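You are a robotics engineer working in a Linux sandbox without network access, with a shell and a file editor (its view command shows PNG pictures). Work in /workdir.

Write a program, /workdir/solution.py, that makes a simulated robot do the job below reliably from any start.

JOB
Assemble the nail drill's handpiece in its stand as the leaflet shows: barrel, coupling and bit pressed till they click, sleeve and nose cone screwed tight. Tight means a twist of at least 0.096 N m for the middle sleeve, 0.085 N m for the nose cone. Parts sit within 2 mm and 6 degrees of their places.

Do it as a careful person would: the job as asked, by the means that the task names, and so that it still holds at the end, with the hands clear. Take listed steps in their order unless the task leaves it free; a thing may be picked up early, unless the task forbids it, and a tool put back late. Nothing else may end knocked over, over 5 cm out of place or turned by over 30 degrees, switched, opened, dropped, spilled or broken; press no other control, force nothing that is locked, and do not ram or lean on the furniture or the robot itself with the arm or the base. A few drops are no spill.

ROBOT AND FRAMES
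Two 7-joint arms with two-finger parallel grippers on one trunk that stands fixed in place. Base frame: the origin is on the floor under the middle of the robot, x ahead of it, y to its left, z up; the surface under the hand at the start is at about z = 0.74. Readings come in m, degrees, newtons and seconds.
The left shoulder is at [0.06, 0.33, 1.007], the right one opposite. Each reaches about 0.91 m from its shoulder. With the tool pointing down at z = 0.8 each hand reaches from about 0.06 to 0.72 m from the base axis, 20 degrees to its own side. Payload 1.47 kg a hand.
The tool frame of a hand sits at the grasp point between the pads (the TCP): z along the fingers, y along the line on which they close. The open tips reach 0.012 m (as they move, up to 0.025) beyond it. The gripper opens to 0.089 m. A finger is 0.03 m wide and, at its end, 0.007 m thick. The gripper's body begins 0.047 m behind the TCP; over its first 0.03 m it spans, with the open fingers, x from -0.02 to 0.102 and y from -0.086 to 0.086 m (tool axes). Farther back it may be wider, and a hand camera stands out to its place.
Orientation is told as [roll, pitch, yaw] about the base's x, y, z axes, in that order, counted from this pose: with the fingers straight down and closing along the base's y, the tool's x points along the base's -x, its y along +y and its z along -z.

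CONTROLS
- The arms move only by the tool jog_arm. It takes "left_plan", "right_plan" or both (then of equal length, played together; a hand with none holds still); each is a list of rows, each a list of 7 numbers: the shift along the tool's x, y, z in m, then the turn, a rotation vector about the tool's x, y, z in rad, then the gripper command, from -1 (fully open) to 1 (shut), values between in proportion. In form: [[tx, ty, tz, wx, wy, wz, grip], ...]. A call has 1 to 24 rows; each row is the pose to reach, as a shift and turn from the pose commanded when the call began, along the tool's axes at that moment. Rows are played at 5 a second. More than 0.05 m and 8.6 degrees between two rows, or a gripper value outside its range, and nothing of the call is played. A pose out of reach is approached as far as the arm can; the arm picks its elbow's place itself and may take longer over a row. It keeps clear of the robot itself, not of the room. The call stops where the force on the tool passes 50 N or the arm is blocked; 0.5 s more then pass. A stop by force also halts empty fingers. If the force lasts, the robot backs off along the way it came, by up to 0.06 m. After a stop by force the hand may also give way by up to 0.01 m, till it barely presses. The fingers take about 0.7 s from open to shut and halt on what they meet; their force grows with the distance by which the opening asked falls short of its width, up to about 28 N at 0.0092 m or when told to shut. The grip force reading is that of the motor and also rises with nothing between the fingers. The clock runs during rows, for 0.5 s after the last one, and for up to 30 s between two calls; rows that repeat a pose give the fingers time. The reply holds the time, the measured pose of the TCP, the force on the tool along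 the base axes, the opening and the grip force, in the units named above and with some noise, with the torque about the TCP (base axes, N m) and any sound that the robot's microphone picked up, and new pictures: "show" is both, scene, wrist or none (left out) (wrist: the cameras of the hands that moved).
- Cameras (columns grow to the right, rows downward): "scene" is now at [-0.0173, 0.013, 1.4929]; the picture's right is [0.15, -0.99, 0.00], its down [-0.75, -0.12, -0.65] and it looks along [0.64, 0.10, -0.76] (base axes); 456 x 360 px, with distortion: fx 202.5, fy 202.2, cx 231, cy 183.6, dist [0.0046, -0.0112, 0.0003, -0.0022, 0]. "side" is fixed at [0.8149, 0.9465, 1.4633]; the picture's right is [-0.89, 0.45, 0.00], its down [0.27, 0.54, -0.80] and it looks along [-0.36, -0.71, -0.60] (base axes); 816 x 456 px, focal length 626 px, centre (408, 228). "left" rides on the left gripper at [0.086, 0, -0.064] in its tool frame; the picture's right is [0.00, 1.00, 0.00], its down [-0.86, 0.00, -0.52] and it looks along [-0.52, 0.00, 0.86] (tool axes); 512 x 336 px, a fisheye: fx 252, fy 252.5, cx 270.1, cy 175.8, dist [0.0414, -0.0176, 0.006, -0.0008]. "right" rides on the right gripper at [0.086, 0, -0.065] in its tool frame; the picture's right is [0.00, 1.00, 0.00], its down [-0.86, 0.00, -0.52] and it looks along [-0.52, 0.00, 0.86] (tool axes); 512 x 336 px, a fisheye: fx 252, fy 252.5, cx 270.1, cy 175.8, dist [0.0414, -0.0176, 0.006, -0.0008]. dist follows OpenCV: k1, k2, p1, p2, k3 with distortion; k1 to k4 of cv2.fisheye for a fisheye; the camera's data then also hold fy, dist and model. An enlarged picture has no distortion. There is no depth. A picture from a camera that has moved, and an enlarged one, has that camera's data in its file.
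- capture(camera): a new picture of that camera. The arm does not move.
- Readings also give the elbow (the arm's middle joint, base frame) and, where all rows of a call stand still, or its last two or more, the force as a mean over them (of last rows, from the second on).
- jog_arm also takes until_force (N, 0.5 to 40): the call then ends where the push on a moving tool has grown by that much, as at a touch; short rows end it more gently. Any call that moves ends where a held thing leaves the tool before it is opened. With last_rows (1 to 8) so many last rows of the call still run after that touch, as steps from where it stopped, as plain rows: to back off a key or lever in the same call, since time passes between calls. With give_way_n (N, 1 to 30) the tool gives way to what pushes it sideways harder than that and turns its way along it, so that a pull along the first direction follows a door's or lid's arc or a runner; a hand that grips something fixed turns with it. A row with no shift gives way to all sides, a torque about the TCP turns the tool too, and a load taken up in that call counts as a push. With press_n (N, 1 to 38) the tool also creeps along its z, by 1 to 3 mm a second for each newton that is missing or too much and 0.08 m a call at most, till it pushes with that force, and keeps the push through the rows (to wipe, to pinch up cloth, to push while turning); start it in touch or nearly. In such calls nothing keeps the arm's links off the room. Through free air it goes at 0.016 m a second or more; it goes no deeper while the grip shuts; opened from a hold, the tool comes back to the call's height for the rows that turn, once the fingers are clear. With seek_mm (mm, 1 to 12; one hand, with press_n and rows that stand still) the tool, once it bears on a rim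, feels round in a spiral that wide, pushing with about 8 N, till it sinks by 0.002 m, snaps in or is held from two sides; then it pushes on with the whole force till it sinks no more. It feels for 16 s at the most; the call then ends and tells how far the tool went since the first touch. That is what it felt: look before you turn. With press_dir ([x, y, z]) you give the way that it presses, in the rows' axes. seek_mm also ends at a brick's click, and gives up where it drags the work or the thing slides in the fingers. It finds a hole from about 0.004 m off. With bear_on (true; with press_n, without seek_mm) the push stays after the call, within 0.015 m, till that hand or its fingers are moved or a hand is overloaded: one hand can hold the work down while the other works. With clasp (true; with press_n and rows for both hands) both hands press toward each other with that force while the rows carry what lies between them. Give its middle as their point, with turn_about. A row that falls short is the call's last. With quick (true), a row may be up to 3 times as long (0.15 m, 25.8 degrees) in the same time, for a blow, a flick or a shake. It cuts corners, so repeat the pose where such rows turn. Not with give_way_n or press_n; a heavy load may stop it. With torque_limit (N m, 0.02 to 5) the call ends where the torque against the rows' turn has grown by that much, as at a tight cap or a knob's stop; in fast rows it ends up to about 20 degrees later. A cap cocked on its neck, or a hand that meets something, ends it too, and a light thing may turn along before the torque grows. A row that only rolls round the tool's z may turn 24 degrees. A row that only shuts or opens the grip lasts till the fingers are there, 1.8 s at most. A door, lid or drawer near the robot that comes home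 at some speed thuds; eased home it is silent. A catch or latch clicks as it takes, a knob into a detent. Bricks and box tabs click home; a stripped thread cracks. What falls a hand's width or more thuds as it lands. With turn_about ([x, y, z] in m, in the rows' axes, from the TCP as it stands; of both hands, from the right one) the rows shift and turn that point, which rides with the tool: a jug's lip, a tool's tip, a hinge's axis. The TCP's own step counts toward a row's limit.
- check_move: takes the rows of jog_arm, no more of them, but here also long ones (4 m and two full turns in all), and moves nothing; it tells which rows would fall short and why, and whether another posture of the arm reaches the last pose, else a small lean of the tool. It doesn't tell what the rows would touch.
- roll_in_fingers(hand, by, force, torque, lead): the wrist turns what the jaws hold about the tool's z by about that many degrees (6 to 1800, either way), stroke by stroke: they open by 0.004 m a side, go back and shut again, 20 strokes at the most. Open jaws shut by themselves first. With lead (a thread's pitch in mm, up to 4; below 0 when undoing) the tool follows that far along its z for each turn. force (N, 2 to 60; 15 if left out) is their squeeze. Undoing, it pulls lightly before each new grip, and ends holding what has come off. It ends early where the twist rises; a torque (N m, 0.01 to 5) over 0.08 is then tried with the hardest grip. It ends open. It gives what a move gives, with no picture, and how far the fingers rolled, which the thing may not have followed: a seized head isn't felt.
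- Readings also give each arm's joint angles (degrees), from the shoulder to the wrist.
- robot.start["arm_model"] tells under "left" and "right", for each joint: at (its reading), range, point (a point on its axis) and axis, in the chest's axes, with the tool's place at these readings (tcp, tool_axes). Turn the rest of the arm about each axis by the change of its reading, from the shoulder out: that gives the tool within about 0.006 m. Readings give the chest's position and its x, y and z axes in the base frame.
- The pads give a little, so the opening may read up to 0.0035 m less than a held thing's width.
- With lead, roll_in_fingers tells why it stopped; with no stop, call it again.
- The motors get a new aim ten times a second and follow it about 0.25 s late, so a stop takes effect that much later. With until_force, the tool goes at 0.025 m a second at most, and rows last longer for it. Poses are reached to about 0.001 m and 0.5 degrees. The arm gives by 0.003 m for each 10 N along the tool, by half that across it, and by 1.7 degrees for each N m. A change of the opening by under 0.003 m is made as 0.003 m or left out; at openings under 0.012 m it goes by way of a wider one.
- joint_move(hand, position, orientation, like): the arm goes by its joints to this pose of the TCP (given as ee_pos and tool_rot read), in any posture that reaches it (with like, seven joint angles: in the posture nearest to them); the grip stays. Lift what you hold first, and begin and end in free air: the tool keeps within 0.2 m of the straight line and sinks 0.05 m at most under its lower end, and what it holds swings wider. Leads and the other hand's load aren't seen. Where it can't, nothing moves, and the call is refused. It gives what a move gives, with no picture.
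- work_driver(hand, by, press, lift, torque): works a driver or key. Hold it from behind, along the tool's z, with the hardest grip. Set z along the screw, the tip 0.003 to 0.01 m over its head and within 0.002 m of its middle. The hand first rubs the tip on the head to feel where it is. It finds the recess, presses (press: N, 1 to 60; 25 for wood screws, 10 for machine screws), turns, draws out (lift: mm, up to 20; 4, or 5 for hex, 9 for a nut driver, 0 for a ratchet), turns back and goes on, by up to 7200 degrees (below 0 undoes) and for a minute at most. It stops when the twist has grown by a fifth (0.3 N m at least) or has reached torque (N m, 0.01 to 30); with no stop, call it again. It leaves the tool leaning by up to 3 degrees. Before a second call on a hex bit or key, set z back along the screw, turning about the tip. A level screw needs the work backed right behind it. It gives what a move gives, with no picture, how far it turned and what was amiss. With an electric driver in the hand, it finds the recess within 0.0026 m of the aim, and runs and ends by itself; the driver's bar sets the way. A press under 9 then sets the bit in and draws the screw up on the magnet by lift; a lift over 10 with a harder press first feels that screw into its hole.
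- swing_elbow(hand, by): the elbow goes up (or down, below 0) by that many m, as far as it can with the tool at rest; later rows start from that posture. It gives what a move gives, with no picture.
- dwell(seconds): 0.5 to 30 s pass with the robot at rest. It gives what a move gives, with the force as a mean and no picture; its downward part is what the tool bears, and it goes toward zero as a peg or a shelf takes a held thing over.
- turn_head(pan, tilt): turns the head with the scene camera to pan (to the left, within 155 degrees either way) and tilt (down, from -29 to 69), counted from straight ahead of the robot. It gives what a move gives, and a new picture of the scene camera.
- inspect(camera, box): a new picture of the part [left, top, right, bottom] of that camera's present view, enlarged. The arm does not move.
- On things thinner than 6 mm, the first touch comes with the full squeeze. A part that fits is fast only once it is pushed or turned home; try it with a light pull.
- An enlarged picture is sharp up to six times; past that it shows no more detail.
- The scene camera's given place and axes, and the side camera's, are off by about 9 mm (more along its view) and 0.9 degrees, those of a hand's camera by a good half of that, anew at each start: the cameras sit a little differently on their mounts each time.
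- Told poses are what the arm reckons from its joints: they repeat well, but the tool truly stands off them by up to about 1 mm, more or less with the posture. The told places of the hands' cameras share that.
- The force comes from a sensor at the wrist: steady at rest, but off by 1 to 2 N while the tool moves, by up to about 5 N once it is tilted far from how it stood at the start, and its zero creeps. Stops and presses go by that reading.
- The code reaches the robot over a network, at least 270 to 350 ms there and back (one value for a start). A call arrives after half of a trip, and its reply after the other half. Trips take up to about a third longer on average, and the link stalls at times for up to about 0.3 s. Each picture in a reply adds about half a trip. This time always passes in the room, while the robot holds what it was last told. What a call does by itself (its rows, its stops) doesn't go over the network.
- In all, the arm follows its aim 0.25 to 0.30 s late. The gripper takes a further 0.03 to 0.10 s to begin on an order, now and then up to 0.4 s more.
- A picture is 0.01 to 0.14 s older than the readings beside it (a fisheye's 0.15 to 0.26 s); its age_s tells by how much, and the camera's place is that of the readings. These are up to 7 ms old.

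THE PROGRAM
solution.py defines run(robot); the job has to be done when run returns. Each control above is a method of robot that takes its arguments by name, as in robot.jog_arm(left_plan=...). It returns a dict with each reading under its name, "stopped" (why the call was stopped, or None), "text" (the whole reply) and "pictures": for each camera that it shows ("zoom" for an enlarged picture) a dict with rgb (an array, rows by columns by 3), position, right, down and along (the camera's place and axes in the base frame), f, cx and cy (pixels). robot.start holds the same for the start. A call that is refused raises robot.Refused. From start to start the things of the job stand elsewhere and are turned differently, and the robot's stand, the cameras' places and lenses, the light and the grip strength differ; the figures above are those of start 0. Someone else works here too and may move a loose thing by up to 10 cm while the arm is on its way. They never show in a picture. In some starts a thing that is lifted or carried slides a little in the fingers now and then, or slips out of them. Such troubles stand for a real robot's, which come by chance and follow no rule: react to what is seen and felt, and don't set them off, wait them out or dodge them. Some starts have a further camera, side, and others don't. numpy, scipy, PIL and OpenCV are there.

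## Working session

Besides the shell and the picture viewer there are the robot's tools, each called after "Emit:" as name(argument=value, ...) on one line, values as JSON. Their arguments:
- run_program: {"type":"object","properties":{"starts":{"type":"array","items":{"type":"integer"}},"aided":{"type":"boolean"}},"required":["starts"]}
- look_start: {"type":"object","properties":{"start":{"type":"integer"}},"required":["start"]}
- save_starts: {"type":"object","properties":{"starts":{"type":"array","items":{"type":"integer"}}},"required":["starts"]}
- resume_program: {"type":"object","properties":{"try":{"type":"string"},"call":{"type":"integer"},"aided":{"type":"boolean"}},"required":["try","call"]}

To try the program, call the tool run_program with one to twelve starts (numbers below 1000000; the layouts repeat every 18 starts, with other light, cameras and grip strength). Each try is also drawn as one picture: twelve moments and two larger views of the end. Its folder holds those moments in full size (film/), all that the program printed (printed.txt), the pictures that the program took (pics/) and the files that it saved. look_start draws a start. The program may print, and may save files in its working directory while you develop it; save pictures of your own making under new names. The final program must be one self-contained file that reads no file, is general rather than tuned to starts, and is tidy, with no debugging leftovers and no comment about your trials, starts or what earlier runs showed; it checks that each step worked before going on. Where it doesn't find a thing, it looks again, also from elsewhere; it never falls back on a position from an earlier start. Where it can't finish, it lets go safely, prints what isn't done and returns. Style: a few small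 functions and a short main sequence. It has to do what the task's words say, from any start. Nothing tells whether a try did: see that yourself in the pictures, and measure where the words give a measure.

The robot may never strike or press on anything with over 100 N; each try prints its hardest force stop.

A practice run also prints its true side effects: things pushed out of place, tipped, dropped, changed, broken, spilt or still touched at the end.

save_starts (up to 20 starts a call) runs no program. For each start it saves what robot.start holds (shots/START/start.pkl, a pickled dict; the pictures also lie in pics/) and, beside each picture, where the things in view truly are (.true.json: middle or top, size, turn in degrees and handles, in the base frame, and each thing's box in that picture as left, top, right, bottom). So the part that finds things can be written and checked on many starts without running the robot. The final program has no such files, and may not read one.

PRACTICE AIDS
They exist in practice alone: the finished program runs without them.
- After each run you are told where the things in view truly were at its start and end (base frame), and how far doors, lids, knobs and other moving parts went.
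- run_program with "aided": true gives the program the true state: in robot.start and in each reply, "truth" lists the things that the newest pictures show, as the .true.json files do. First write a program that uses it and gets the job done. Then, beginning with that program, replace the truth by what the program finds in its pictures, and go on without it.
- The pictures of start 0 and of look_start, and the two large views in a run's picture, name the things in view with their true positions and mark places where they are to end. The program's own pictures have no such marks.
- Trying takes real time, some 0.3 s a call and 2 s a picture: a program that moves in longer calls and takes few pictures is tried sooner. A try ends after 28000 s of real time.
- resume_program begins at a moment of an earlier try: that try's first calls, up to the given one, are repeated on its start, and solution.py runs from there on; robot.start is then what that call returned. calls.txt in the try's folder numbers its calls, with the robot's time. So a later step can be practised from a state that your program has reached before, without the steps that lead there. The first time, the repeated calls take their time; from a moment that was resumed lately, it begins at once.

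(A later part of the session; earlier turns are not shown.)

```bash
cd /workdir && cat dev/10_geom.py dev/20_arm.py
```

```text
import contextlib
import itertools
import operator
import re

import cv2
import numpy as np
from scipy.ndimage import binary_fill_holes
from scipy.optimize import least_squares
from scipy.spatial.distance import cdist
from scipy.spatial.transform import Rotation

MM = 0.001
UP = np.array([0.0, 0.0, 1.0])
TOOL_DOWN = np.diag([-1.0, 1.0, -1.0])
RANDOM = np.random.default_rng(0)
norm, first, last = np.linalg.norm, operator.itemgetter(0), operator.itemgetter(-1)


class Trouble(Exception):
    """A step did not work out."""


# ---------------------------------------------------------------- geometry

def unit(v):
    return np.asarray(v, float) / norm(v, axis=-1, keepdims=True)


def heading(azimuth, elevation=0.0):
    a, e = np.radians(azimuth), np.radians(elevation)
    return np.array([np.cos(a) * np.cos(e), np.sin(a) * np.cos(e), np.sin(e)])


def azimuth_of(v):
    return np.degrees(np.arctan2(v[1], v[0]))


def angle(a, b):
    return np.degrees(np.arccos(np.clip(unit(a) @ unit(b), -1, 1)))


def pose(place=(0, 0, 0), axes=np.eye(3)):
    matrix = np.eye(4)
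    matrix[:3, :3], matrix[:3, 3] = axes, place
    return matrix


def turn(axis, degrees):
    return pose(axes=Rotation.from_rotvec(np.radians(degrees) * unit(axis)).as_matrix())


def twist(six):
    """The pose for a shift and a rotation vector."""
    return pose(six[:3], Rotation.from_rotvec(six[3:6]).as_matrix())


def along(place, axis, toward=(0.8, 0.6, 0.01)):
    """The pose at a place whose z is the axis and whose x points as nearly as it can toward a direction."""
    y = unit(np.cross(axis, toward))
    return pose(place, np.column_stack([np.cross(y, unit(axis)), y, unit(axis)]))


def inverse(matrix):
    return np.linalg.inv(matrix)


def apply(matrix, points):
    """Points moved by one pose or by each of several."""
    points = np.asarray(points, float)
    shift = matrix[..., :3, 3]
    return points @ np.swapaxes(matrix[..., :3, :3], -1, -2) + (shift[..., None, :] if points.ndim > 1 else shift)


def grid(*ranges):
    return np.array(list(itertools.product(*ranges)), float)


def rings(section, count):
    """Points all round the z axis for each (radius, height)."""
    turns = np.linspace(0, 2 * np.pi, count, endpoint=False)
    return np.array([(r * np.cos(a), r * np.sin(a), z) for r, z in section for a in turns])


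def rim(half, margin=0.0, count=12):
    """Points all round a rectangle."""
    corners = np.array([(-1, -1, 0), (1, -1, 0), (1, 1, 0), (-1, 1, 0)]) * (half + margin)
    return np.concatenate([np.linspace(a, b, count, endpoint=False) for a, b in zip(corners, np.roll(corners, -1, 0))])

# ---------------------------------------------------------------- solids and clearance

class Solid:
    """A box (three half sizes) or a cylinder (radius, half length) that the hands keep off."""

    def __init__(self, where, *half):
        self.where, self.into, self.half = where, inverse(where), half

    def distance(self, points):
        x, y, z = np.moveaxis(apply(self.into, points), -1, 0)
        spans = (np.hypot(x, y), abs(z)) if len(self.half) == 2 else (abs(x), abs(y), abs(z))
        return np.max([span - half for span, half in zip(spans, self.half)], 0)

    def corners(self, margin):
        half = np.add(self.half, margin)
        return apply(self.where, grid(*np.outer(half, [-1, 1])) if len(half) == 3 else rings([half, half * [1, -1]], 16))


def clearance(solids, points, radii):
    """For each set of balls, its least distance from the solids."""
    least = np.full(len(points), 1.0)
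    for solid in solids:
        least = np.minimum(least, (solid.distance(points) - radii).min(1))
    return least


def fingertip(opening):
    """How far the tips reach beyond the TCP: the fingers swing on 55 mm links."""
    return np.sqrt(0.055 ** 2 - (opening / 2 - 0.0089) ** 2) - 0.030


def finger_balls(opening):
    """Balls (x, y, z, radius) in the tool frame that fill the two fingers."""
    rim = [(x, 3.5) for x in (-11.3, -5.5, 0, 5.5, 11.3)] + [(x, z) for x in (-11.5, 0, 11.5) for z in (9, 15, 22, 30)]
    balls = [(x, 3.5, back, 3.5) for x, back in rim] + [(x, 9, back, 4) for x in (-4, 4) for back in (13, 20, 28)]
    balls += [(0, 13, 44, 13), (0, 29, 56, 12), (0, 38, 68, 12)]
    return np.array([(x * MM, side * (opening / 2 + y * MM), fingertip(opening) - back * MM, r * MM)
                     for x, y, back, r in balls for side in (-1, 1)])


HAND_BALLS = MM * np.array(
    [(0, y, -72, 28) for y in (-28, 0, 28)] + [(0, y, -108, 37) for y in (-17, 17)]
    + [(0, 0, z, 46) for z in (-150, -195, -240)] + [(88, 0, -70, 27), (55, 0, -92, 17)])


def hand_solids(tool, opening):
    """What a hand hides from a camera, and the room that it takes."""
    tip = fingertip(opening)
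    solids = [Solid(tool @ pose([0, 0, -0.16]), 0.035, 0.048, 0.113), Solid(tool @ pose([0.088, 0, -0.088]), 0.018, 0.018, 0.018)]
    for side in (-1, 1):
        for out, back, half in ((3.5, 19, (15, 3.5, 19)), (9.5, 27, (8, 3.5, 19)), (20, 57, (13, 20, 18))):
            solids.append(Solid(tool @ pose([0, side * (opening / 2 + out * MM), tip - back * MM]), *np.multiply(half, MM)))
    return solids


# ---------------------------------------------------------------- arms

class Chain:
    """The kinematics of one arm, for many postures at once."""

    EASY = np.radians([0, 20, 0, 95, 0, 60, 0])
    STRAIN = np.array([0.3, 0.3, 0.6, 0.6, 0.3, 0.2, 0.12])

    def __init__(self, model, chest):
        self.zero, self.limits = np.radians(model["at"]), np.radians(model["range"])
        self.points, self.axes = apply(chest, model["point"]), unit(model["axis"]) @ chest[:3, :3].T
        self.tool = chest @ pose(model["tcp"], Rotation.from_matrix(np.transpose(model["tool_axes"])).as_matrix())

    def forward(self, joints):
        """The tool's poses, and a point on each joint's axis with its direction."""
        link, points, axes = np.tile(np.eye(4), (len(joints), 1, 1)), [], []
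        for point, axis, turned in zip(self.points, self.axes, (joints - self.zero).T):
            points.append(apply(link, point))
            axes.append(link[:, :3, :3] @ axis)
            step = np.tile(np.eye(4), (len(joints), 1, 1))
            step[:, :3, :3] = Rotation.from_rotvec(turned[:, None] * axis).as_matrix()
            step[:, :3, 3] = point - step[:, :3, :3] @ point
            link = link @ step
        return link @ self.tool, np.stack(points, 1), np.stack(axes, 1)

    def solve(self, goals, joints, steps=25):
        """Postures near the given ones that reach the goals, and whether they do."""
        low, high = self.limits[:, 0] + 0.17, self.limits[:, 1] - 0.17
        for step in range(steps):
            tool, points, axes = self.forward(joints)
            spin = Rotation.from_matrix(goals[:, :3, :3] @ tool[:, :3, :3].transpose(0, 2, 1)).as_rotvec()
            error = np.hstack([goals[:, :3, 3] - tool[:, :3, 3], 0.3 * spin])
            rates = np.concatenate([np.cross(axes, tool[:, None, :3, 3] - points), 0.3 * axes], 2)
            if step == 0:
                joints = joints + np.outer((spin * axes[:, 6]).sum(1), np.eye(7)[6])
                continue
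            change = (rates @ np.linalg.solve(rates.transpose(0, 2, 1) @ rates + 3e-4 * np.eye(6), error[..., None]))[..., 0]
            joints = joints + change / np.maximum(1, 2.5 * abs(change).max(1, keepdims=True))
            joints[:, 6] = (joints[:, 6] + np.pi) % (2 * np.pi) - np.pi
            joints[:, :6] = np.clip(joints[:, :6], low[:6], high[:6])
        return joints, (norm(error, axis=1) < 0.5 * MM) & (abs(joints[:, 6]) < high[6])

    def balls(self, joints):
        """Middles and radii of balls that fill the wrist and the forearm."""
        tool, points, axes = self.forward(joints)
        wrist, elbow = points[:, 5], points[:, 3]
        forearm = axes[:, 4] * ((elbow - wrist) * axes[:, 4]).sum(1, keepdims=True)
        middles = [wrist + share * forearm for share in (0, 0.2, 0.4, 0.6, 0.8)] + [(wrist + points[:, 6]) / 2, elbow]
        return np.stack(middles, 1), np.array([0.068, 0.068, 0.06, 0.055, 0.055, 0.055, 0.075])

    def postures(self, goals, solids):
        """The easiest posture for each goal and its strain, which is infinite where there is none."""
        reach = goals[:, :3, 3] - 0.25 * goals[:, :3, 2] - self.points[0]
        seeds = np.radians([[0, 20, 0, 95, 0, 60, 0], [-25, 25, 25, 95, 90, 50, 0], [25, 25, -25, 95, -90, 50, 0],
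                            [25, 25, -25, 95, 90, 50, 0], [-25, 25, 25, 95, -90, 50, 0]])
        joints = np.tile(seeds, (len(goals), 1))
        joints[:, 0] += np.repeat(np.arctan2(reach[:, 1], reach[:, 0]) * self.axes[0, 2], len(seeds))
        joints, reached = self.solve(np.repeat(goals, len(seeds), 0), joints)
        strain = (joints - self.EASY) ** 2 @ self.STRAIN + 8 * np.maximum(0, 0.75 - joints[:, 3])
        strain[~reached | (clearance(solids, *self.balls(joints)) < 0.02)] = np.inf
        best = np.arange(len(goals)) * len(seeds) + strain.reshape(len(goals), -1).argmin(1)
        return joints[best], strain[best]


class Rig:
    """The robot with its latest readings."""

    def __init__(self, robot):
        self.robot, self.readings, self.clicks = robot, dict(robot.start), 0
        self.left, self.right = Arm(self, "left", 1), Arm(self, "right", -1)
        self.left.other, self.right.other = self.right, self.left
        self.arms = [self.left, self.right]

    def call(self, control, **arguments):
        try:
            reply = getattr(self.robot, control)(**arguments)
        except self.robot.Refused as refusal:
            raise Trouble(f"{control} was refused: {refusal}") from refusal
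        self.readings.update(reply)
        self.clicks += bool(re.search("heard.*(snap|click)", reply["text"]))
        if any(arm.held is not None and arm.opening < 1.2 * MM for arm in self.arms):
            raise Trouble("a part slipped out of the fingers")
        return reply


class Arm:
    OPEN = 0.0888
    CAMERA = pose([0.086, 0, -0.0645], np.transpose([[0, 1, 0], [-0.8565, 0, -0.5161], [-0.5161, 0, 0.8565]]))

    def __init__(self, rig, name, side):
        start = rig.readings
        self.rig, self.name, self.side, self.other = rig, name, side, None
        self.chain = Chain(start["arm_model"][name], pose(start["chest position"], np.transpose(start["chest axes"])))
        self.lens = start["pictures"][name]
        self.mount_error, self.white = np.eye(4), np.ones(3)
        self.asked = self.OPEN
        self.held, self.load, self.source = None, np.zeros((0, 4)), None

    def reading(self, key):
        return np.array(self.rig.readings[f"{self.name}_{key}"], float)

    @property
    def tool(self):
        axes = Rotation.from_euler("xyz", self.reading("tool_rot"), degrees=True).as_matrix() @ TOOL_DOWN
        return pose(self.reading("ee_pos"), axes)

    @property
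    def joints(self):
        return np.radians(self.reading("joint angles"))

    @property
    def opening(self):
        return float(self.reading("width"))

    def solids(self):
        middles, radii = self.chain.balls(self.joints[None])
        return hand_solids(self.tool, self.opening) + [Solid(pose(m), r, r) for m, r in zip(middles[0], radii)]

    def room(self, tools, solids):
        """How far the hand, with what it holds, stays from the solids at each of the tool poses."""
        balls = np.vstack([finger_balls(self.opening), HAND_BALLS, self.load])
        return clearance(solids, apply(tools, balls[:, :3]), balls[:, 3])

    def jog(self, *goals, opening=None, pace=0.035, hold=0, **options):
        """Moves the tool in straight lines through the goals; hold repeats the last one."""
        self.asked = self.asked if opening is None else opening
        grip = float(np.clip(1 - 2 * self.asked / self.OPEN, -1, 1))
        path = [self.tool]
        for goal in goals or path[:1]:
            way = inverse(path[-1]) @ goal
            whole = np.r_[way[:3, 3], Rotation.from_matrix(way[:3, :3]).as_rotvec()]
            count = int(max(1, np.ceil(norm(whole[:3]) / pace), np.ceil(norm(whole[3:]) / 0.12)))
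            path += [path[-1] @ twist(whole * step / count) for step in range(1, count + 1)]
        path += path[-1:] * hold
        for done in range(1, len(path), 24):
            ways = inverse(self.tool) @ np.array(path[done:done + 24])
            rows = np.column_stack([ways[:, :3, 3], Rotation.from_matrix(ways[:, :3, :3]).as_rotvec(), [grip] * len(ways)])
            reply = self.rig.call("jog_arm", **{f"{self.name}_plan": rows.tolist()}, **options)
            if reply["stopped"]:
                break
        return reply

    def shifted(self, shift):
        return pose(shift) @ self.tool

    def swing(self, joints):
        """Goes to a posture along the straight line between the joint angles."""
        start = self.joints
        count = int(np.ceil((abs(joints - start) * [1, 1, 1, 1, 0.7, 0.7, 0.2]).max() / 0.9))
        for posture in np.linspace(start, joints, count + 1)[1:]:
            tool = self.chain.forward(posture[None])[0][0]
            orientation = Rotation.from_matrix(tool[:3, :3] @ TOOL_DOWN).as_euler("xyz", degrees=True)
            self.rig.call("joint_move", hand=self.name, position=tool[:3, 3].tolist(),
                          orientation=orientation.tolist(), like=np.degrees(posture).tolist())

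    def travel(self, goal, joints, solids):
        """Goes to a pose in free air, lifting and drawing back as far as the way needs."""
        solids = solids + self.other.solids()
        ends = np.array([self.tool, goal])
        for up, back in ((0, 0), (0.04, 0), (0.09, 0.02), (0.15, 0.06), (0.22, 0.1), (0.26, 0.2)):
            raised = ends.copy()
            raised[:, 2, 3] = np.maximum(ends[:, 2, 3], ends[:, 2, 3].min() + up)
            raised[:, 0, 3] -= np.clip(ends[:, 0, 3] - 0.4, 0, back)
            postures, reached = self.chain.solve(raised, np.array([self.joints, joints]))
            path = np.linspace(*postures, 30)
            rises = np.concatenate([np.linspace(end, top, 8) for end, top in zip(ends, raised)])
            if (reached.all() and self.room(self.chain.forward(path)[0], solids).min() > 0.02
                    and clearance(solids, *self.chain.balls(path)).min() > 0.015
                    and self.room(rises, solids).min() > min(0.008, self.room(ends, solids).min() - MM)):
                break
        else:
            raise Trouble(f"the {self.name} hand finds no clear way")
        if norm(raised[0] - ends[0]) > MM:
            self.jog(raised[0])
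        self.swing(postures[1])
        if norm(raised[1] - ends[1]) > MM:
            self.jog(goal)

    def reach(self, goals, solids, costs=0.0, room=0.025):
        """Goes to the easiest of several poses and tells which one it was."""
        goals, everything = np.array(goals), solids + self.other.solids()
        joints, strain = self.chain.postures(goals, everything)
        strain = strain + costs + 0.1 * abs(joints - self.joints).max(1)
        strain[self.room(goals, everything) < room] = np.inf
        for best in np.argsort(strain)[:min(6, np.isfinite(strain).sum())]:
            try:
                self.travel(goals[best], joints[best], solids)
                return best
            except Trouble:
                continue
        raise Trouble(f"the {self.name} hand cannot get there")

    def looks(self, target, direction, distance, rolls=range(0, 360, 45)):
        """Tool poses from which the camera, standing off in a direction, sees the target clear of the fingers."""
        camera = along(target + distance * direction, -direction, -UP) @ turn(UP, -90)
        return [camera @ turn(UP, roll) @ turn([1, 0, 0], -8) @ inverse(self.CAMERA) for roll in rolls]

    def sees(self, target):
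        """Whether the camera looks at a point from nearby and from the side."""
        camera = self.tool @ self.CAMERA
        sight = target - camera[:3, 3]
        return norm(sight) < 0.26 and angle(sight, camera[:3, 2]) < 25 and abs(unit(sight)[2]) < 0.45

    def picture(self, target, size):
        """An enlarged picture, some size across, of a point."""
        x, y, z = apply(inverse(self.tool @ self.mount_error @ self.CAMERA), target)
        off = np.arctan2(np.hypot(x, y), z)
        off *= 1 + np.polyval([*self.lens["dist"][::-1], 0], off ** 2)
        middle = [self.lens["cx"], self.lens["cy"]] + self.lens["f"] * off * unit([x, y])
        half = np.clip(self.lens["f"] * np.arctan(size / 2 / norm([x, y, z])), 43, 165)
        middle = np.clip(middle, half, np.subtract(self.lens["rgb"].shape[1::-1], half))
        box = np.r_[middle - half, middle + half].round().astype(int).tolist()
        shot = self.rig.call("inspect", camera=self.name, box=box)["pictures"]["zoom"]
        return View(shot, self.tool @ self.mount_error @ inverse(self.tool), self.white)
```

```bash
cd /workdir && cat dev/30_vision.py dev/40_parts.py
```

```text
# ---------------------------------------------------------------- pictures

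class View:
    """An undistorted picture, the pose of the camera that took it, and the colour in which that sees white.
    Edges in the ignored pixels are no evidence of anything."""

    def __init__(self, shot, correction=np.eye(4), white=1.0):
        axes = Rotation.from_matrix(np.column_stack([shot["right"], shot["down"], shot["along"]])).as_matrix()
        self.camera = correction @ pose(shot["position"], axes)
        self.rgb, self.white = np.asarray(shot["rgb"], np.float32), white
        self.focal, self.centre = shot["f"], np.array([shot["cx"], shot["cy"]]) - 0.5
        self.ignored, self.blurred = np.zeros(self.rgb.shape[:2], bool), {}

    @property
    def eye(self):
        return self.camera[:3, 3]

    def pixels(self, points):
        local = apply(inverse(self.camera), points)
        return self.centre + self.focal * local[..., :2] / np.maximum(local[..., 2:], 1e-6)

    def ground(self, height):
        """For each pixel, where its ray meets a level plane."""
        rows, columns = np.indices(self.rgb.shape[:2])
        rays = np.dstack([columns - self.centre[0], rows - self.centre[1], np.full(rows.shape, self.focal)])
        rays = rays @ self.camera[:3, :3].T
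        return self.eye + rays * (height - self.eye[2]) / np.minimum(rays[..., 2:], -1e-3)

    def colours(self, points):
        return sample(self.rgb, self.pixels(points)[None])[0]

    def cover(self, solids, margin):
        """The pixels that solids take up, with a margin round them."""
        mask = np.zeros(self.rgb.shape[:2], np.uint8)
        for solid in solids:
            corners = solid.corners(margin)
            corners = corners[(corners - self.eye) @ self.camera[:3, 2] > 0.02]
            if len(corners):
                cv2.fillConvexPoly(mask, cv2.convexHull(self.pixels(corners).round().astype(np.int32)), 1)
        return mask > 0

    def edges(self, level):
        """The vectors of the crisp edges, not those of shadows, cut to lengths of about 1 and blurred by 2 ** level pixels."""
        if not self.blurred:
            vectors = edge_vectors(self.rgb)
            power = norm(vectors, axis=2) + 1e-6
            crisp = 1.45 * np.maximum(0, power - cv2.GaussianBlur(power, (0, 0), 3)) / (power + 0.3 + 3 * np.median(power))
            self.blurred[0] = vectors * (crisp * ~self.ignored / power)[..., None]
        if level not in self.blurred:
            self.blurred[level] = cv2.GaussianBlur(self.blurred[0], (0, 0), 0.6 * 2 ** level) * 2 ** (level - 1)
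        return self.blurred[level]


def edge_vectors(rgb):
    """Each pixel's edge as a vector at twice its normal's angle, so that dark to light counts like light to dark."""
    image = cv2.GaussianBlur(np.sqrt(rgb + 6), (0, 0), 0.9)
    dx, dy = cv2.Sobel(image, -1, 1, 0), cv2.Sobel(image, -1, 0, 1)
    return np.dstack([(dx * dx - dy * dy).sum(2), (2 * dx * dy).sum(2)])


def sample(image, pixels):
    """The image's values at a table of pixels; zero outside."""
    return cv2.remap(image, np.clip(pixels, -9, 9000).astype(np.float32), None, cv2.INTER_LINEAR)


class Shape:
    """A body of revolution about z: its section as a closed row of (radius, height) in mm."""

    def __init__(self, *section):
        self.section = np.array(section, float) * MM
        self.radius, self.length = self.section.max(0)
        self.inside = np.zeros((int(self.length * 1e4) + 3, int(self.radius * 1e4) + 3), np.uint8)
        cv2.fillPoly(self.inside, [np.round(self.section * 1e4 + [0, 1]).astype(np.int32)], 255)
        self.inside = cv2.erode(self.inside, np.ones((3, 3)))

    def middle(self, where):
        return apply(where, [0, 0, self.length / 2])

    def visible(self, points, where, eye, blinds):
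        """Which of its own points neither the body nor the blinds hide from an eye."""
        sight = points[:, None] + unit(apply(inverse(where), eye) - points)[:, None] * np.geomspace(0.3 * MM, 0.1, 30)[:, None]
        hidden = sample(self.inside, np.dstack([norm(sight[..., :2], axis=2) * 1e4, sight[..., 2] * 1e4 + 1])).any(1)
        return ~hidden & (clearance(blinds, apply(where, sight[:, 10:]), 0) > 0)

    def outline(self, where, eye, blinds=(), count=300):
        """Points on the rims and flanks that an eye sees, and the directions of these lines."""
        local = apply(inverse(where), eye)
        facing, starts, ends = np.arctan2(local[1], local[0]), self.section, np.roll(self.section, -1, 0)
        spacing = (np.pi * starts[:, 0].sum() + 2 * self.length) / count
        marks = []
        for (r0, z0), (r1, z1) in zip(starts, ends):
            marks += [(r0, z0, a, 0, 0, 1) for a in np.linspace(0, 2 * np.pi, int(2 * np.pi * r0 / spacing), endpoint=False)]
            limb = (r0 + (r1 - r0) * (local[2] - z0) / (z1 - z0)) / np.hypot(*local[:2]) if z1 > z0 else 2
            if abs(limb) < 1:
                marks += [(r0 + t * (r1 - r0), z0 + t * (z1 - z0), facing + side * np.arccos(limb), r1 - r0, z1 - z0, 0)
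                          for t in np.arange(0.25 * spacing, z1 - z0, 0.5 * spacing) / (z1 - z0) for side in (-1, 1)]
        r, z, a, outward, upward, around = np.array(marks).T
        points = np.column_stack([r * np.cos(a), r * np.sin(a), z])
        lines = np.column_stack([outward * np.cos(a) - around * np.sin(a), outward * np.sin(a) + around * np.cos(a), upward])
        seen = self.visible(points, where, eye, blinds)
        return apply(where, points[seen]), unit(lines[seen]) @ where[:3, :3].T


class Match:
    """How well lines in space lie on the edges of a view, for many small motions of them. Points that crowd count less."""

    def __init__(self, view, points, lines, middle):
        within = ((view.pixels(points) > 0) & (view.pixels(points) < view.ignored.shape[::-1])).all(1)
        points, lines = points[within], lines[within]
        self.view, self.at = view, view.pixels(points)
        weights = 1 / np.maximum(0, 1 - cdist(self.at, self.at) / 6).sum(1)
        self.count = weights @ (1 - 0.5 * view.ignored[tuple(self.at.T[::-1].astype(int))])
        dx, dy = unit(view.pixels(points + 1e-4 * lines) - self.at + 1e-9).T
        self.normals = (weights * [dy * dy - dx * dx, -2 * dx * dy]).T.astype(np.float32)
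        motions = [np.broadcast_to(e, points.shape) for e in np.eye(3)] + [np.cross(e, points - middle) for e in np.eye(3)]
        self.rates = np.array([(view.pixels(points + 1e-5 * m) - self.at).ravel() / 1e-5 for m in motions])

    def sums(self, motions, vagueness=np.zeros((1, 6))):
        """The summed fit for each motion, on edges blurred to suit motions as large as the vague ones."""
        if not self.count:
            return np.zeros(len(motions))
        level = int(np.clip(np.log2(1e-3 + 0.35 * np.sqrt(np.mean((vagueness @ self.rates) ** 2))) + 0.5, 0, 4))
        pixels = self.at + (motions @ self.rates).reshape(len(motions), -1, 2)
        return sample(self.view.edges(level), pixels).reshape(len(motions), -1) @ self.normals.ravel()


def align(outline, where, middle, views, spread, apparent=np.inf, rounds=12, tries=400):
    """Moves a pose, by about the rows of spread (shift and turn about the middle) but in the pictures by no more than
    about the apparent distance, till its outline lies on their edges. Gives it with the share of the outline found."""
    spread = np.array(spread, float)
    found, scatter = np.zeros(len(spread)), None
    for _ in range(3):
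        base, moved = found, pose(middle) @ twist(found @ spread) @ pose(-middle) @ where
        matches = [Match(view, *outline(moved, view.eye), middle + found @ spread[:, :3]) for view in views]
        count = max(20, sum(match.count for match in matches))
        if scatter is None:
            effects = np.hstack([spread @ m.rates * norm(middle - m.view.eye) / m.view.focal / apparent for m in matches])
            scatter = inverse(np.eye(len(spread)) + effects @ effects.T / count)
        for _ in range(rounds // 3):
            guesses = RANDOM.multivariate_normal(found, scatter, tries)
            scores = sum(match.sums((guesses - base) @ spread, (guesses[:30] - found) @ spread) for match in matches) / count
            elite = guesses[np.argsort(0.002 * (guesses ** 2).sum(1) - scores)[:tries // 16]]
            scatter = 0.8 * np.cov(elite.T) + 0.2 * np.outer(*[elite.mean(0) - found] * 2) + 0.06 * scatter
            found = elite.mean(0)
    score = sum(match.sums((found - base)[None] @ spread)[0] for match in matches) / count
    return pose(middle) @ twist(found @ spread) @ pose(-middle) @ where, float(score)


def fit(shape, where, views, shift, tilt=0.0, rise=None, blinds=(), **effort):
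    """Aligns a shape that may be off by a shift (a rise, if that differs) and a tilt in degrees."""
    spread = [[shift, 0, 0, 0, 0, 0], [0, shift, 0, 0, 0, 0], [0, 0, shift if rise is None else rise, 0, 0, 0]]
    spread += [[0, 0, 0, *np.radians(tilt) * axis] for axis in where[:3, :2].T if tilt]
    return align(lambda at, eye: shape.outline(at, eye, blinds), where, shape.middle(where), views, spread, **effort)


def fit_lines(loops, where, views, shift, yaw):
    """Aligns closed rows of points that may be off by a level shift and by a turn in degrees about the upright."""
    points = np.concatenate([(loop + np.roll(loop, -1, 0)) / 2 for loop in loops])
    lines = np.concatenate([unit(loop - np.roll(loop, -1, 0)) for loop in loops])
    spread = np.diag([shift, shift, 0, 0, 0, np.radians(yaw)])[[0, 1, 5]]
    return align(lambda at, _: (apply(at, points), lines @ at[:3, :3].T), where, where[:3, 3], views, spread, rounds=18)

# ---------------------------------------------------------------- the kit

class Part(Shape):
    """A part of the handpiece, in mm: grip is the stretch that the pads may take, and mark a colour with the stretch
    of the section that shows it. Its foot is in its host once it is lower than entry, and home at seat, both counted
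    from the stand's foot; the fingers may leave it the slack above that. Tight is the twist that its thread needs."""

    def __init__(self, name, section, grip=(0, 0), mark=None, host=None, entry=0, seat=0, slack=0, clicks=False, tight=0):
        super().__init__(*section)
        self.name, self.mark, self.host, self.clicks, self.tight = name, mark, host, clicks, tight
        self.grip, self.entry, self.seat, self.slack = np.multiply(grip, MM), entry * MM, seat * MM, slack * MM
        self.bands = []
        for (r0, z0), (r1, z1) in zip(self.section, self.section[1:]):
            if z1 > z0 and self.bands and abs(max(r0, r1) - self.bands[-1][0]) < 0.9 * MM:
                self.bands[-1] = (max(r0, r1, self.bands[-1][0]), self.bands[-1][1], z1)
            elif z1 > z0:
                self.bands.append((max(r0, r1), z0, z1))
        self.width = 2 * max((r for r, z0, z1 in self.bands if z0 < self.grip[1] and z1 > self.grip[0]), default=0)

    def solids(self, where):
        return [Solid(where @ pose([0, 0, (z0 + z1) / 2]), r, (z1 - z0) / 2) for r, z0, z1 in self.bands]

    def likeness(self, where, views, blinds):
        """From 0.4 to 1: whether the views show the part's colour where it belongs."""
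        colour, *ends = self.mark
        points, hits = rings(MM * np.linspace(*ends, 5), 24), []
        for view in views:
            seen = self.visible(points, where, view.eye, blinds)
            rgb = view.colours(apply(where, points))[seen] + 5
            hits += list(COLOURS[colour](*(rgb / view.white).T / np.median(view.rgb[::8, ::8, 1])))
        return 0.4 + 0.6 * min(1.0, (sum(hits) + 2) / (0.5 * len(hits) + 3))


COLOURS = {"red": lambda r, g, b: (r > 1.3 * g) & (b > 0.8 * g), "blue": lambda r, g, b: b > 1.6 * r,
           "yellow": lambda r, g, b: (g > 1.85 * b) & (r > 0.9 * g) & (r < 1.27 * g),
           "brass": lambda r, g, b: (g > 1.6 * b) & (r > 1.13 * g), "black": lambda r, g, b: r + g + b < 1.3,
           "bare": lambda r, g, b: (r < 1.3 * g) & (b < 1.5 * r) & (r + g + b > 1.0)}

STAND = Part("stand", [(0, 0), (55, 0), (55, 12), (52, 15), (26, 15), (21, 18.2), (21, 39), (21, 42), (20, 43), (14.9, 43),
                       (13.4, 41.5), (13.4, 39), (13.4, 15), (0, 15)])
BARREL = Part("barrel", [(0, 0), (11.5, 0), (13, 1.5), (13, 8), (13, 32), (13, 34), (13, 36), (13, 38), (13, 40), (13, 42),
                         (13, 44), (13, 46), (13, 52), (11.6, 52), (11.6, 59), (11, 60), (10.4, 60), (9.8, 59.3), (9.8, 12), (0, 12)],
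              grip=(2, 52), mark=("red", (13, 10), (13, 50)), host=STAND, entry=37, seat=15, slack=3, clicks=True)
MOTOR = Part("motor", [(0, 0), (9, 0), (9.5, 0.6), (9.5, 6.4), (9.5, 17.7), (9.5, 43.8), (9.5, 59.1), (8.6, 60), (1.5, 60),
                       (1.5, 68.2), (0.8, 69), (0, 69)],
             grip=(1, 59), mark=("blue", (9.5, 19), (9.5, 42)), host=BARREL, entry=55, seat=27, slack=2)
COUPLING = Part("coupling", [(3, 0), (5.5, 0), (6, 0.5), (6, 17.5), (5.5, 18), (4.4, 18), (3.4, 17), (3.4, 9), (2, 9), (2, 1.1)],
                grip=(0.5, 17.5), mark=("yellow", (6, 2), (6, 16)), host=MOTOR, entry=93.7, seat=87, slack=2, clicks=True)
SLEEVE = Part("middle sleeve", [(12.2, 0), (13.5, 0), (13.5, 38), (12.5, 40), (9.8, 40), (9.8, 58.4), (9.8, 65.1), (9, 66),
                                (7.4, 66), (7.4, 63), (5, 63), (5, 40), (11.8, 30)],
              grip=(1, 38), mark=("red", (13.5, 2), (13.5, 36)), host=BARREL, entry=73.2, seat=67, slack=4, tight=0.096)
BEARING = Part("bearing", [(3.8, 0), (6.5, 0), (7, 0.4), (7, 7.4), (6.5, 8), (6, 8), (4.4, 8), (3.8, 8), (3.3, 7.4), (3.3, 0.4)],
               grip=(0.4, 7.4), mark=("red", (4.8, 8), (5.6, 8)), host=SLEEVE, entry=131.7, seat=130, slack=1)
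SPINDLE = Part("spindle", [(0, 0), (2.2, 0), (3, 0.8), (3, 38), (5.5, 38), (5.5, 54.8), (4.5, 56), (2.5, 56), (1.5, 55),
                           (1.5, 42), (0, 42)],
               grip=(38, 55), mark=("brass", (5.5, 40), (5.5, 54)), host=SLEEVE, entry=104, seat=100)
RING = Part("lock ring", [(10.8, 0), (12, 0), (12.5, 0.6), (12.5, 17.4), (12, 18), (10.8, 18), (10.2, 17.4), (10.2, 0.6)],
            grip=(0.6, 17.4), mark=("black", (12.5, 2), (12.5, 16)), host=SLEEVE, entry=118, seat=107, slack=2)
CONE = Part("nose cone", [(10.8, 0), (11.9, 0), (12.5, 0.6), (12.5, 14), (7.7, 28.5), (7.2, 29), (5.9, 29), (5.9, 20),
                          (10.1, 8.5), (10.1, 0.6)],
            grip=(0.6, 14), mark=("bare", (12.2, 15), (8, 27.5)), host=SLEEVE, entry=131.2, seat=125, slack=4, tight=0.085)
BIT = Part("bit", [(0, 0), (0.7, 0), (1.2, 0.6), (1.2, 21), (1.65, 21), (1.65, 23.7), (2.2, 24.2), (3.2, 25.2), (3.2, 38.4),
                   (2.4, 40), (0, 40)],
           grip=(25, 38.5), mark=("brass", (3.2, 26), (3.2, 38)), host=CONE, entry=151, seat=142, clicks=True)
LEAFLET_ORDER = [BARREL, MOTOR, COUPLING, SLEEVE, BEARING, SPINDLE, RING, CONE, BIT]
PITCH = 1.0  # of both threads, in mm
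TOLERANCE = 1.6 * MM  # by which a part that is home may seem off its seat

# The lesson board's half sizes, and its holders as x, y from its middle, radius and height in mm.
BOARD = np.array([0.1, 0.28, 0.0045])
HOLDERS = {MOTOR: (50, 235, 14.2, 12), COUPLING: (50, 165, 1.4, 7), SLEEVE: (50, 100, 18.2, 7), BARREL: (-35, 165, 17.5, 8),
           BEARING: (50, -100, 4.7, 7), SPINDLE: (50, -165, 7.7, 22), RING: (50, -235, 8.5, 5.5), CONE: (-35, -130, 8.5, 5.5),
           BIT: (-35, -200, 5.7, 13)}
STAND_FOOT = 3 * MM
BOARD_LINES = [rim(BOARD, 0, 50), rim(BOARD, -5 * MM, 50)] + [
    MM * (rings([(radius, height)], int(3 * radius)) + [x, y, 0]) for x, y, radius, height in HOLDERS.values()]
# The leaflet's half sizes, and how it leans back from the middle of its lower edge.
LEAFLET = np.array([0.15, 0.21, 0])
LEAFLET_LEAN = turn([0, 1, 0], -62) @ pose([LEAFLET[0], 0, 0])
LEAFLET_LINES = [apply(LEAFLET_LEAN, rim(LEAFLET, 0, 100))]


class Bench:
    """What has been seen on the table. The board's pose is that of its top, the leaflet's that of its lower edge.
    Loose parts have a pose, fitted ones a height over the stand's foot, and lost ones the place where they last were."""

    def __init__(self):
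        self.table, self.stand, self.board, self.leaflet = 0.74, None, None, None
        self.clutter, self.loose, self.fitted, self.lost = [], {}, {STAND: 0.0}, {}

    def layer(self, height):
        return Solid(pose([0.8, 0, self.table + height - 0.1]), 0.6, 1.0, 0.1)

    def surfaces(self):
        return [self.layer(0), Solid(self.board @ pose([0, 0, -BOARD[2]]), *BOARD)]

    def holder(self, part):
        return apply(self.board, MM * np.r_[HOLDERS[part][:2], 0])

    def holders(self):
        return [Solid(pose(self.holder(part) + height * MM / 2 * UP), radius * MM, height * MM / 2)
                for part, (_, _, radius, height) in HOLDERS.items()]

    def on_axis(self, height):
        return self.stand[:3, 3] + height * UP

    def stack(self, without=None):
        return [solid for part, height in self.fitted.items() if part is not without
                for solid in part.solids(pose(self.on_axis(height)))]

    def things(self, without=None):
        loose = [solid for part, where in self.loose.items() if part is not without for solid in part.solids(where)]
        leaflet = Solid(self.leaflet @ LEAFLET_LEAN @ pose([0, 0, -0.03]), *LEAFLET[:2], 0.03)
        return [leaflet] + self.holders() + self.clutter + self.stack(without) + loose

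    def solids(self, without=None):
        return [self.layer(0.15)] if self.board is None else self.surfaces() + self.things(without)

    def floor(self, place):
        """The point of the table or the board that is under a place."""
        over_board = (abs(apply(inverse(self.board), place)[:2]) < BOARD[:2]).all()
        return np.r_[place[:2], self.board[2, 3] if over_board else self.table]

    def top(self):
        return max(height + part.length for part, height in self.fitted.items())

    def lose(self, part, place):
        self.loose.pop(part, None)
        self.fitted.pop(part, None)
        self.lost[part] = self.floor(place) + 0.015 * UP
```

```bash
cd /workdir && cat dev/45_scene.py dev/50_seeing.py
```

```text
# ---------------------------------------------------------------- finding things in pictures

def placements(xs, ys, z, yaws=(0,)):
    poses = np.repeat([turn(UP, yaw) for yaw in yaws], len(xs) * len(ys), 0)
    poses[:, :3, 3] = np.tile(grid(xs, ys, [z]), (len(yaws), 1))
    return poses


def best_placement(view, feature, inside, outside, poses):
    """Of many poses, the one that best puts some points where a feature of the picture is high and others where it is low."""
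    feature = cv2.GaussianBlur(feature.astype(np.float32), (0, 0), 1.5)
    high, low = (sample(feature, view.pixels(apply(poses, points))) for points in (inside, outside))
    return poses[np.sqrt(np.clip(high - low, 0, None) * (high * low != 0)).mean(1).argmax()]


def slid(view, part, where, reach):
    """The level shift of a pose, within some reach, that best suits a view, led by its score."""
    steps = np.arange(-reach, reach, 2 * MM)
    shifts = grid(steps, steps, *[[0]] * 4)
    match = Match(view, *part.outline(where, view.eye, count=120), part.middle(where))
    scores = match.sums(shifts, 4 * MM * np.eye(6)[:2]) / max(match.count, 20)
    return scores.max(), pose(shifts[scores.argmax(), :3]) @ where


def cloth(view, scale):
    """The pixels of a heap of pink cloth, at a scale in pixels to the millimetre."""
    red, green, blue = np.moveaxis((view.rgb + 5) / view.white, 2, 0)
    mask = binary_fill_holes((red > 1.12 * green) & (blue > 1.02 * green)).astype(np.uint8)
    for operation, size in ((cv2.MORPH_CLOSE, 12), (cv2.MORPH_OPEN, 34), (cv2.MORPH_DILATE, 6)):
        mask = cv2.morphologyEx(mask, operation, disc(size * scale))
    return mask


def disc(size):
    return cv2.getStructuringElement(cv2.MORPH_ELLIPSE, (int(size) | 1,) * 2)


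def read_scene(view, bench):
    """Places the board, the stand, the leaflet and any heap of cloth roughly, and tells whether their outlines are there."""
    red, _, blue = np.moveaxis(np.log(view.rgb + 5), 2, 0)
    xs, ys, yaws = np.arange(0.42, 0.8, 0.01), np.arange(-0.3, 0.35, 0.01), range(-20, 21, 4)
    board = best_placement(view, blue - red, rim(BOARD, -0.014), rim(BOARD, 0.014), placements(xs, ys, bench.table + 2 * BOARD[2], yaws))
    board, board_score = fit_lines(BOARD_LINES, board, [view], 0.004, 1.5)
    leaflet = best_placement(view, blue, *(apply(LEAFLET_LEAN, rim(LEAFLET, gap)) for gap in (-0.012, 0.012)),
                             placements(xs[:25] - xs[0] + board[0, 3] + 0.08, ys, bench.table, yaws))
    leaflet, leaflet_score = fit_lines(LEAFLET_LINES, leaflet, [view], 0.006, 2)
    anchors = apply(board, grid(np.arange(-0.16, 0.17, 0.08), np.arange(-0.24, 0.25, 0.08), [STAND_FOOT]))
    stand = max((slid(view, STAND, pose(anchor), 0.045) for anchor in anchors), key=first)[1]
    stand, stand_score = fit(STAND, stand, [view], 0.003, rise=1e-4)
    say('  scene', board_score, leaflet_score, stand_score)
    if min(board_score, leaflet_score, stand_score) < 0.1:
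        return False
    bench.board, bench.leaflet, bench.stand = board, leaflet, stand
    view.white = np.median(view.colours(apply(leaflet @ LEAFLET_LEAN, rim(LEAFLET, -0.06))), 0)
    ground, scale = view.ground(bench.table + 0.055), MM * view.focal / norm(board[:3, 3] - view.eye)
    depth = cv2.distanceTransform(cloth(view, scale) & (ground[..., 0] < 0.95), cv2.DIST_L2, 5)
    middle = ground.reshape(-1, 3)[depth.argmax()]
    radius = depth.max() * norm(middle - view.eye) / view.focal
    bench.clutter = [Solid(pose([*middle[:2], bench.table]), share * radius, height)
                     for share, height in ((1, 0.04), (0.87, 0.07), (0.72, 0.1), (0.55, 0.13)) if radius > 0.04]
    return True


def lumps(view, bench, hand):
    """Places in a view from above where edges of all directions meet that no known thing accounts for,
    each with its strength. Thin bright lettering is rubbed out first."""
    ground, middle = view.ground(bench.table + 0.018), len(view.rgb) // 2
    scale = MM * view.focal / norm(ground[middle, middle] - view.eye)
    rubbed = cv2.morphologyEx(view.rgb, cv2.MORPH_OPEN, disc(3.6 * scale))
    vectors = edge_vectors(np.where((view.rgb - rubbed).min(2, keepdims=True) > 0.5 * np.ptp(view.rgb - rubbed, axis=2)[..., None],
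                                    rubbed, view.rgb))
    vectors /= (norm(vectors, axis=2) + 5)[..., None]
    known = [solid for solid in bench.things() if solid not in bench.clutter]
    known += [Solid(pose(corner), 4 * MM, 9 * MM) for corner in apply(bench.board, rim(BOARD, 0, 1))]
    vectors[view.cover(known, 2.5 * MM) | view.cover(hand, 6 * MM) | (cloth(view, scale) > 0)] = 0
    mixed = (cv2.GaussianBlur(norm(vectors, axis=2), (0, 0), 8 * scale)
             - norm(cv2.GaussianBlur(vectors, (0, 0), 8 * scale), axis=2)).astype(np.float32)
    peaks = (mixed == cv2.dilate(mixed, np.ones((int(25 * scale),) * 2))) & (mixed > 0.12)
    peaks &= (ground[..., 0] > 0.3) & (abs(ground[..., 1]) < 0.62)
    return sorted(zip(mixed[peaks], ground[peaks]), key=first, reverse=True)


def resting(part, axis, floor):
    """A part's pose with its middle over a point of the floor and its lowest edge on that."""
    radii, heights = part.section.T
    lowest = (heights * axis[2] - radii * norm(axis[:2])).min()
    return along(floor - lowest * UP - axis * [1, 1, 0] * part.length / 2, axis)


def flipped(part, where):
    return where @ pose([0, 0, part.length]) @ turn([1, 0, 0], 180)


def judged(bench, part, where, views, shift, tilt, apparent):
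    """A part's pose fitted to the views, led by a score for its outline and its colour."""
    blinds = [solid for solid in bench.things(part) if solid.distance(part.middle(where)) < 0.06]
    where, score = fit(part, where, views, shift, tilt, blinds=blinds, apparent=apparent, rounds=18)
    return score * part.likeness(where, views, blinds), part, where


def weight(guess):
    """A guess's score, favouring a large part over a small one that fits a piece of it."""
    score, part, _ = guess
    return score * (part.length + 2 * part.radius) ** 0.25


def guesses(bench, part, view, place):
    """The likeliest poses in one view of a part near a place: standing, lying, leaning, or on its holder."""
    floor, short = bench.floor(place), part.length < 0.035
    lying = [apply(turn(np.cross(view.eye - place, axis), dip), axis)
             for axis in map(heading, range(0, 360, 12 if short else 6)) for dip in (-18, 0, 18)]
    leaning = [heading(azimuth, 62) for azimuth in range(0, 360, 45) if short]
    starts = []
    for axes, reach, count in (([UP, -UP], 0.03, 2), (lying, part.length / 2 + 0.012, 4), (leaning, 0.025, 1)):
        found = [slid(view, part, resting(part, axis, floor), reach) for axis in axes]
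        starts += [where for _, where in sorted(found, key=first)[-count:]]
    if norm(bench.holder(part) - floor) < 0.03:
        starts += [pose(bench.holder(part) + rise * MM * UP) for rise in (0, HOLDERS[part][3])]
    return [judged(bench, part, where, [view], 0.007, 14, 0.0015) for where in starts]


def sinking(bench, part, where):
    """How far a part seems to sink into the table or the board."""
    return max(0, -min(solid.distance(apply(where, rings(part.section, 30))).min() for solid in bench.surfaces()))


def confirmed(bench, found, views):
    """The best of the guesses, either way round and at any depth along the first view's line of sight."""
    def likely(guess):
        return weight(guess) * np.clip(1.3 - sinking(bench, *guess[1:]) / 0.008, 0.3, 1)

    found, tried = sorted(found, key=weight), []
    rivals = {guess[1]: guess for guess in found[:-2] if guess[1] is not found[-1][1]}
    for _, part, where in found[-2:] + sorted(rivals.values(), key=weight)[-2:]:
        sight = unit(part.middle(where) - views[0].eye)
        tried += [judged(bench, part, pose(depth * sight) @ start, views, 0.004, 8, 0.002)
                  for start in (where, flipped(part, where)) for depth in (-0.008, 0, 0.008)]
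    _, part, where = max(tried, key=likely)
    fine = [judged(bench, part, start, views, 0.0007, 2, 0.0005) for start in (where, flipped(part, where)) * 2]
    confirmed.tried = tried + fine
    return max(fine, key=likely)


# ---------------------------------------------------------------- looking

def park(arm, bench):
    """Takes a hand back to its own side, out of the other's way and of the head's view."""
    rest = pose([0.33, arm.side * 0.42, 1.0], TOOL_DOWN)
    if norm(arm.tool[:3, 3] - rest[:3, 3]) > 0.01:
        arm.reach([rest], bench.solids())


def aim(arm, bench, target, directions, distance, costs=0.0, subject=None, headroom=0.0):
    """Points a hand's camera at a target from the easiest of some directions that leave the view of it free."""
    rays = target + np.array(directions)[:, None] * np.linspace(0.025, distance, 40)[:, None]
    free = clearance(bench.things(subject) + arm.other.solids(), rays, 0.0)
    costs = costs + np.clip(3 - free / 0.005, 0, 9)
    goals = np.array([arm.looks(target, direction, distance) for direction in directions])
    arm.reach(goals.reshape(-1, 4, 4), bench.solids() + [bench.layer(headroom)], np.repeat(costs, goals.shape[1]), room=0.015)


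def look(arm, bench, target, directions, distance, size, costs=0.0, subject=None):
    """A picture of a target, taken from over the height of any part that has not been found yet."""
    park(arm.other, bench)
    aim(arm, bench, target, directions, distance, costs, subject, headroom=0.07)
    return arm.picture(target, size)


def look_down(arm, bench, target, size):
    return look(arm, bench, target, [heading(azimuth, 76) for azimuth in (180, 135, 225)], 1.15 * size, size)


def overview(rig, bench):
    """Reads the layout of the table with the head's camera."""
    for arm in rig.arms:
        park(arm, bench)
    for pan in (0, 15, -15):
        shot = rig.call("turn_head", pan=pan, tilt=48)["pictures"]["scene"]
        bounds = View(shot).pixels([(0.55, 0.6, bench.table), (0.55, -0.6, bench.table), (0.3, 0, bench.table), (1.05, 0, 1.05)])
        box = np.clip([bounds.min(0), bounds.max(0)], 0, shot["rgb"].shape[1::-1]).astype(int).ravel().tolist()
        if read_scene(View(rig.call("inspect", camera="scene", box=box)["pictures"]["zoom"]), bench):
            return
    raise Trouble("the lesson board, the stand and the leaflet were not all seen")


def calibrate(arm, bench):
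    """Finds how the hand's camera sits on its mount, and where the stand is, from views all round the stand."""
    tools, sightings, whites = [], [], []

    def misfits(guess):
        seen = np.array(tools) @ twist(guess[:6]) @ inverse(np.array(tools)) @ sightings
        return np.r_[(seen[:, :3, 3] - guess[6:]).ravel() / (0.6 * MM), seen[:, :2, 2].ravel() / 0.003,
                     guess[:3] / 0.005, guess[3:6] / 0.009]

    for azimuth, elevation, distance in ((0, 70, 0.3), (90, 45, 0.22), (20, 42, 0.2), (60, 28, 0.23), (0, 21, 0.26)):
        directions = [heading(180 - arm.side * (azimuth + off), elevation + up) for up in (0, 8) for off in (0, -12, 12)]
        view = look(arm, bench, STAND.middle(bench.stand), directions, distance, 0.16 if tools else 0.32, [0, 0.5, 0.5, 2, 2, 2], STAND)
        rough = bench.stand if tools else slid(view, STAND, bench.stand, 0.11)[1]
        where, score = max((fit(STAND, rough, [view], shift, 0.6, blinds=bench.stack(STAND), rounds=21)
                            for shift in (0.003, 0.006, 0.012)), key=last)
        say('  calib', arm.name, azimuth, elevation, where[:3, 3], score)
        if score > 0.25:
            tools.append(arm.tool)
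            sightings.append(arm.tool @ inverse(arm.mount_error) @ inverse(arm.tool) @ where)
            whites.append(np.median(view.colours(apply(where, rings([(0.035, 0.015), (0.045, 0.015)], 40))), 0))
            solution = least_squares(misfits, np.r_[np.zeros(6), where[:3, 3]], loss="soft_l1", x_scale=0.005).x
            arm.mount_error, bench.stand = twist(solution[:6]), pose(solution[6:])
    if len(tools) < 4:
        raise Trouble("the stand was not seen well enough")
    say('  calibrated', solution, abs(misfits(solution)[:3 * len(tools)] * 0.6).max())
    arm.white = np.sqrt(3) * np.median(unit(whites), 0)


def get_bearings(rig, bench):
    """Finds the stand, the board and the leaflet: roughly with the head, then closely with each hand."""
    TAG[0] = 'scene'
    overview(rig, bench)
    views = []
    for arm in rig.arms:
        TAG[0] = 'calib'
        before = bench.stand
        calibrate(arm, bench)
        error = bench.stand @ inverse(before)
        bench.table, bench.board, bench.leaflet = bench.table + error[2, 3], error @ bench.board, error @ bench.leaflet
        bench.clutter = [Solid(error @ solid.where, *solid.half) for solid in bench.clutter]
        TAG[0] = 'board'
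        views.append(look_down(arm, bench, apply(bench.board, [0.04, arm.side * 0.17, 0]), 0.3))
    bench.board = fit_lines(BOARD_LINES, bench.board, views, 0.003, 0.8)[0]
    bench.leaflet = fit_lines(LEAFLET_LINES, bench.leaflet, views, 0.004, 1)[0]


def nearer(rig, place):
    return rig.left if place[1] > 0 else rig.right


def close_look(arm, bench, target, directions, size, costs=0.0, subject=None):
    """A picture of a loose part, in which cloth and the known things count for nothing."""
    view = look(arm, bench, target, directions, 0.2, size, costs, subject)
    known = [solid for solid in bench.things()[1:] if solid not in bench.clutter and max(solid.half) > 5 * MM]
    view.ignored = view.cover(known, MM) | (cloth(view, MM * view.focal / 0.2) > 0)
    return view


def examine(arm, bench, place):
    """Tells from two close views which part is at a place, if any, and notes its pose."""
    TAG[0] = 'examine'; NOTE.update(place=place, loose={p.name: w for p, w in bench.loose.items()})
    view = close_look(arm, bench, place, [heading(azimuth, 58) for azimuth in range(0, 360, 30)], 0.14)
    found = [guess for part in LEAFLET_ORDER if part not in bench.fitted for guess in guesses(bench, part, view, place)]
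    score, part, where = max(found, key=weight)
    say('  examine', arm.name, place, part.name, score)
    if score < 0.16:
        return
    sides = np.array([heading(azimuth, elevation) for azimuth in range(0, 360, 30) for elevation in (32, 44)])
    costs = 8 * (sides @ unit(view.eye - place)) ** 4 + 4 * sides[:, 2] + 3 * (1 - abs(sides @ where[:3, 2])) * (part is COUPLING)
    TAG[0] = 'second'
    score, part, where = confirmed(bench, found, [view, close_look(arm, bench, part.middle(where), sides, 0.1, costs, part)])
    tell_found(score, part, where, confirmed.tried)
    if score > (0.35 if part in bench.loose else 0.19 if part is CONE else 0.27):
        where = flipped(part, where) if part is RING and where[2, 2] < 0 else where
        bench.loose[part] = pose(sinking(bench, part, where) * UP) @ where
        bench.clutter = [solid for solid in bench.clutter if solid.distance(part.middle(where)) > 0.025]


def loosen(arm, bench, part):
    """Notes how a part that sits wrongly on the stack lies there, so that it will be taken off again."""
    where = pose(bench.on_axis(bench.fitted.pop(part)))
    views = [close_look(arm, bench, part.middle(where), [heading(180 - arm.side * (azimuth + off), elevation) for off in (0, -15, 15)], 0.1)
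             for azimuth, elevation in ((0, 55), (80, 25))]
    score, _, seen = confirmed(bench, [(1, part, where)], views)
    say('  loosen', score, (seen - where)[:3, 3] * 1e3, seen[:3, 2])
    if score > 0.19:
        bench.loose[part] = seen
    else:
        bench.lose(part, where[:3, 3])


def survey(rig, bench, stations, least):
    """The places, strongest first, where pictures from over some stations show something unknown."""
    for station in stations:
        arm = nearer(rig, station)
        TAG[0] = 'survey'; NOTE.update(loose={p.name: w for p, w in bench.loose.items()})
        with contextlib.suppress(Trouble):
            found = lumps(look_down(arm, bench, station, 0.28), bench, hand_solids(arm.tool, arm.opening))
            say('  survey', station, [round(float(s), 2) for s, _ in found[:8]])
            yield from (place for strength, place in found if strength > least)


def leads(rig, bench, wanted):
    """Where to look for parts: where they last were, round the board, on their holders, and all over the table."""
    latest = [bench.lost[part] for part in wanted if part in bench.lost]
    close = apply(bench.board, [(x * side, y, 0) for y, side in ((-0.33, 1), (-0.11, -1), (0.11, 1), (0.33, -1)) for x in (-0.1, 0.1)])
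    wide = grid([0.42, 0.6, 0.78], np.arange(-0.5, 0.51, 0.2), [bench.table])
    if latest:
        close, wide = (sorted(stations, key=lambda station: norm(station - latest[0])) for stations in (close, wide))
    yield from latest
    yield from survey(rig, bench, [*latest, *close], 0.27)
    yield from (bench.holder(part) + 0.015 * UP for part in wanted if part not in bench.loose)
    yield from survey(rig, bench, wide, 0.2)


def search(rig, bench, wanted):
    """Looks until the wanted parts are found or no place is left to look at."""
    tried = []
    for place in leads(rig, bench, wanted):
        known = [solid for part, where in bench.loose.items() for solid in part.solids(where)]
        if clearance(known, place[None, None], 0)[0] > 0.008 and sum(norm(place - other) < 0.015 for other in tried) < 2:
            tried.append(place)
            with contextlib.suppress(Trouble):
                examine(nearer(rig, place), bench, place)
        if all(part in bench.loose for part in wanted):
            return
```

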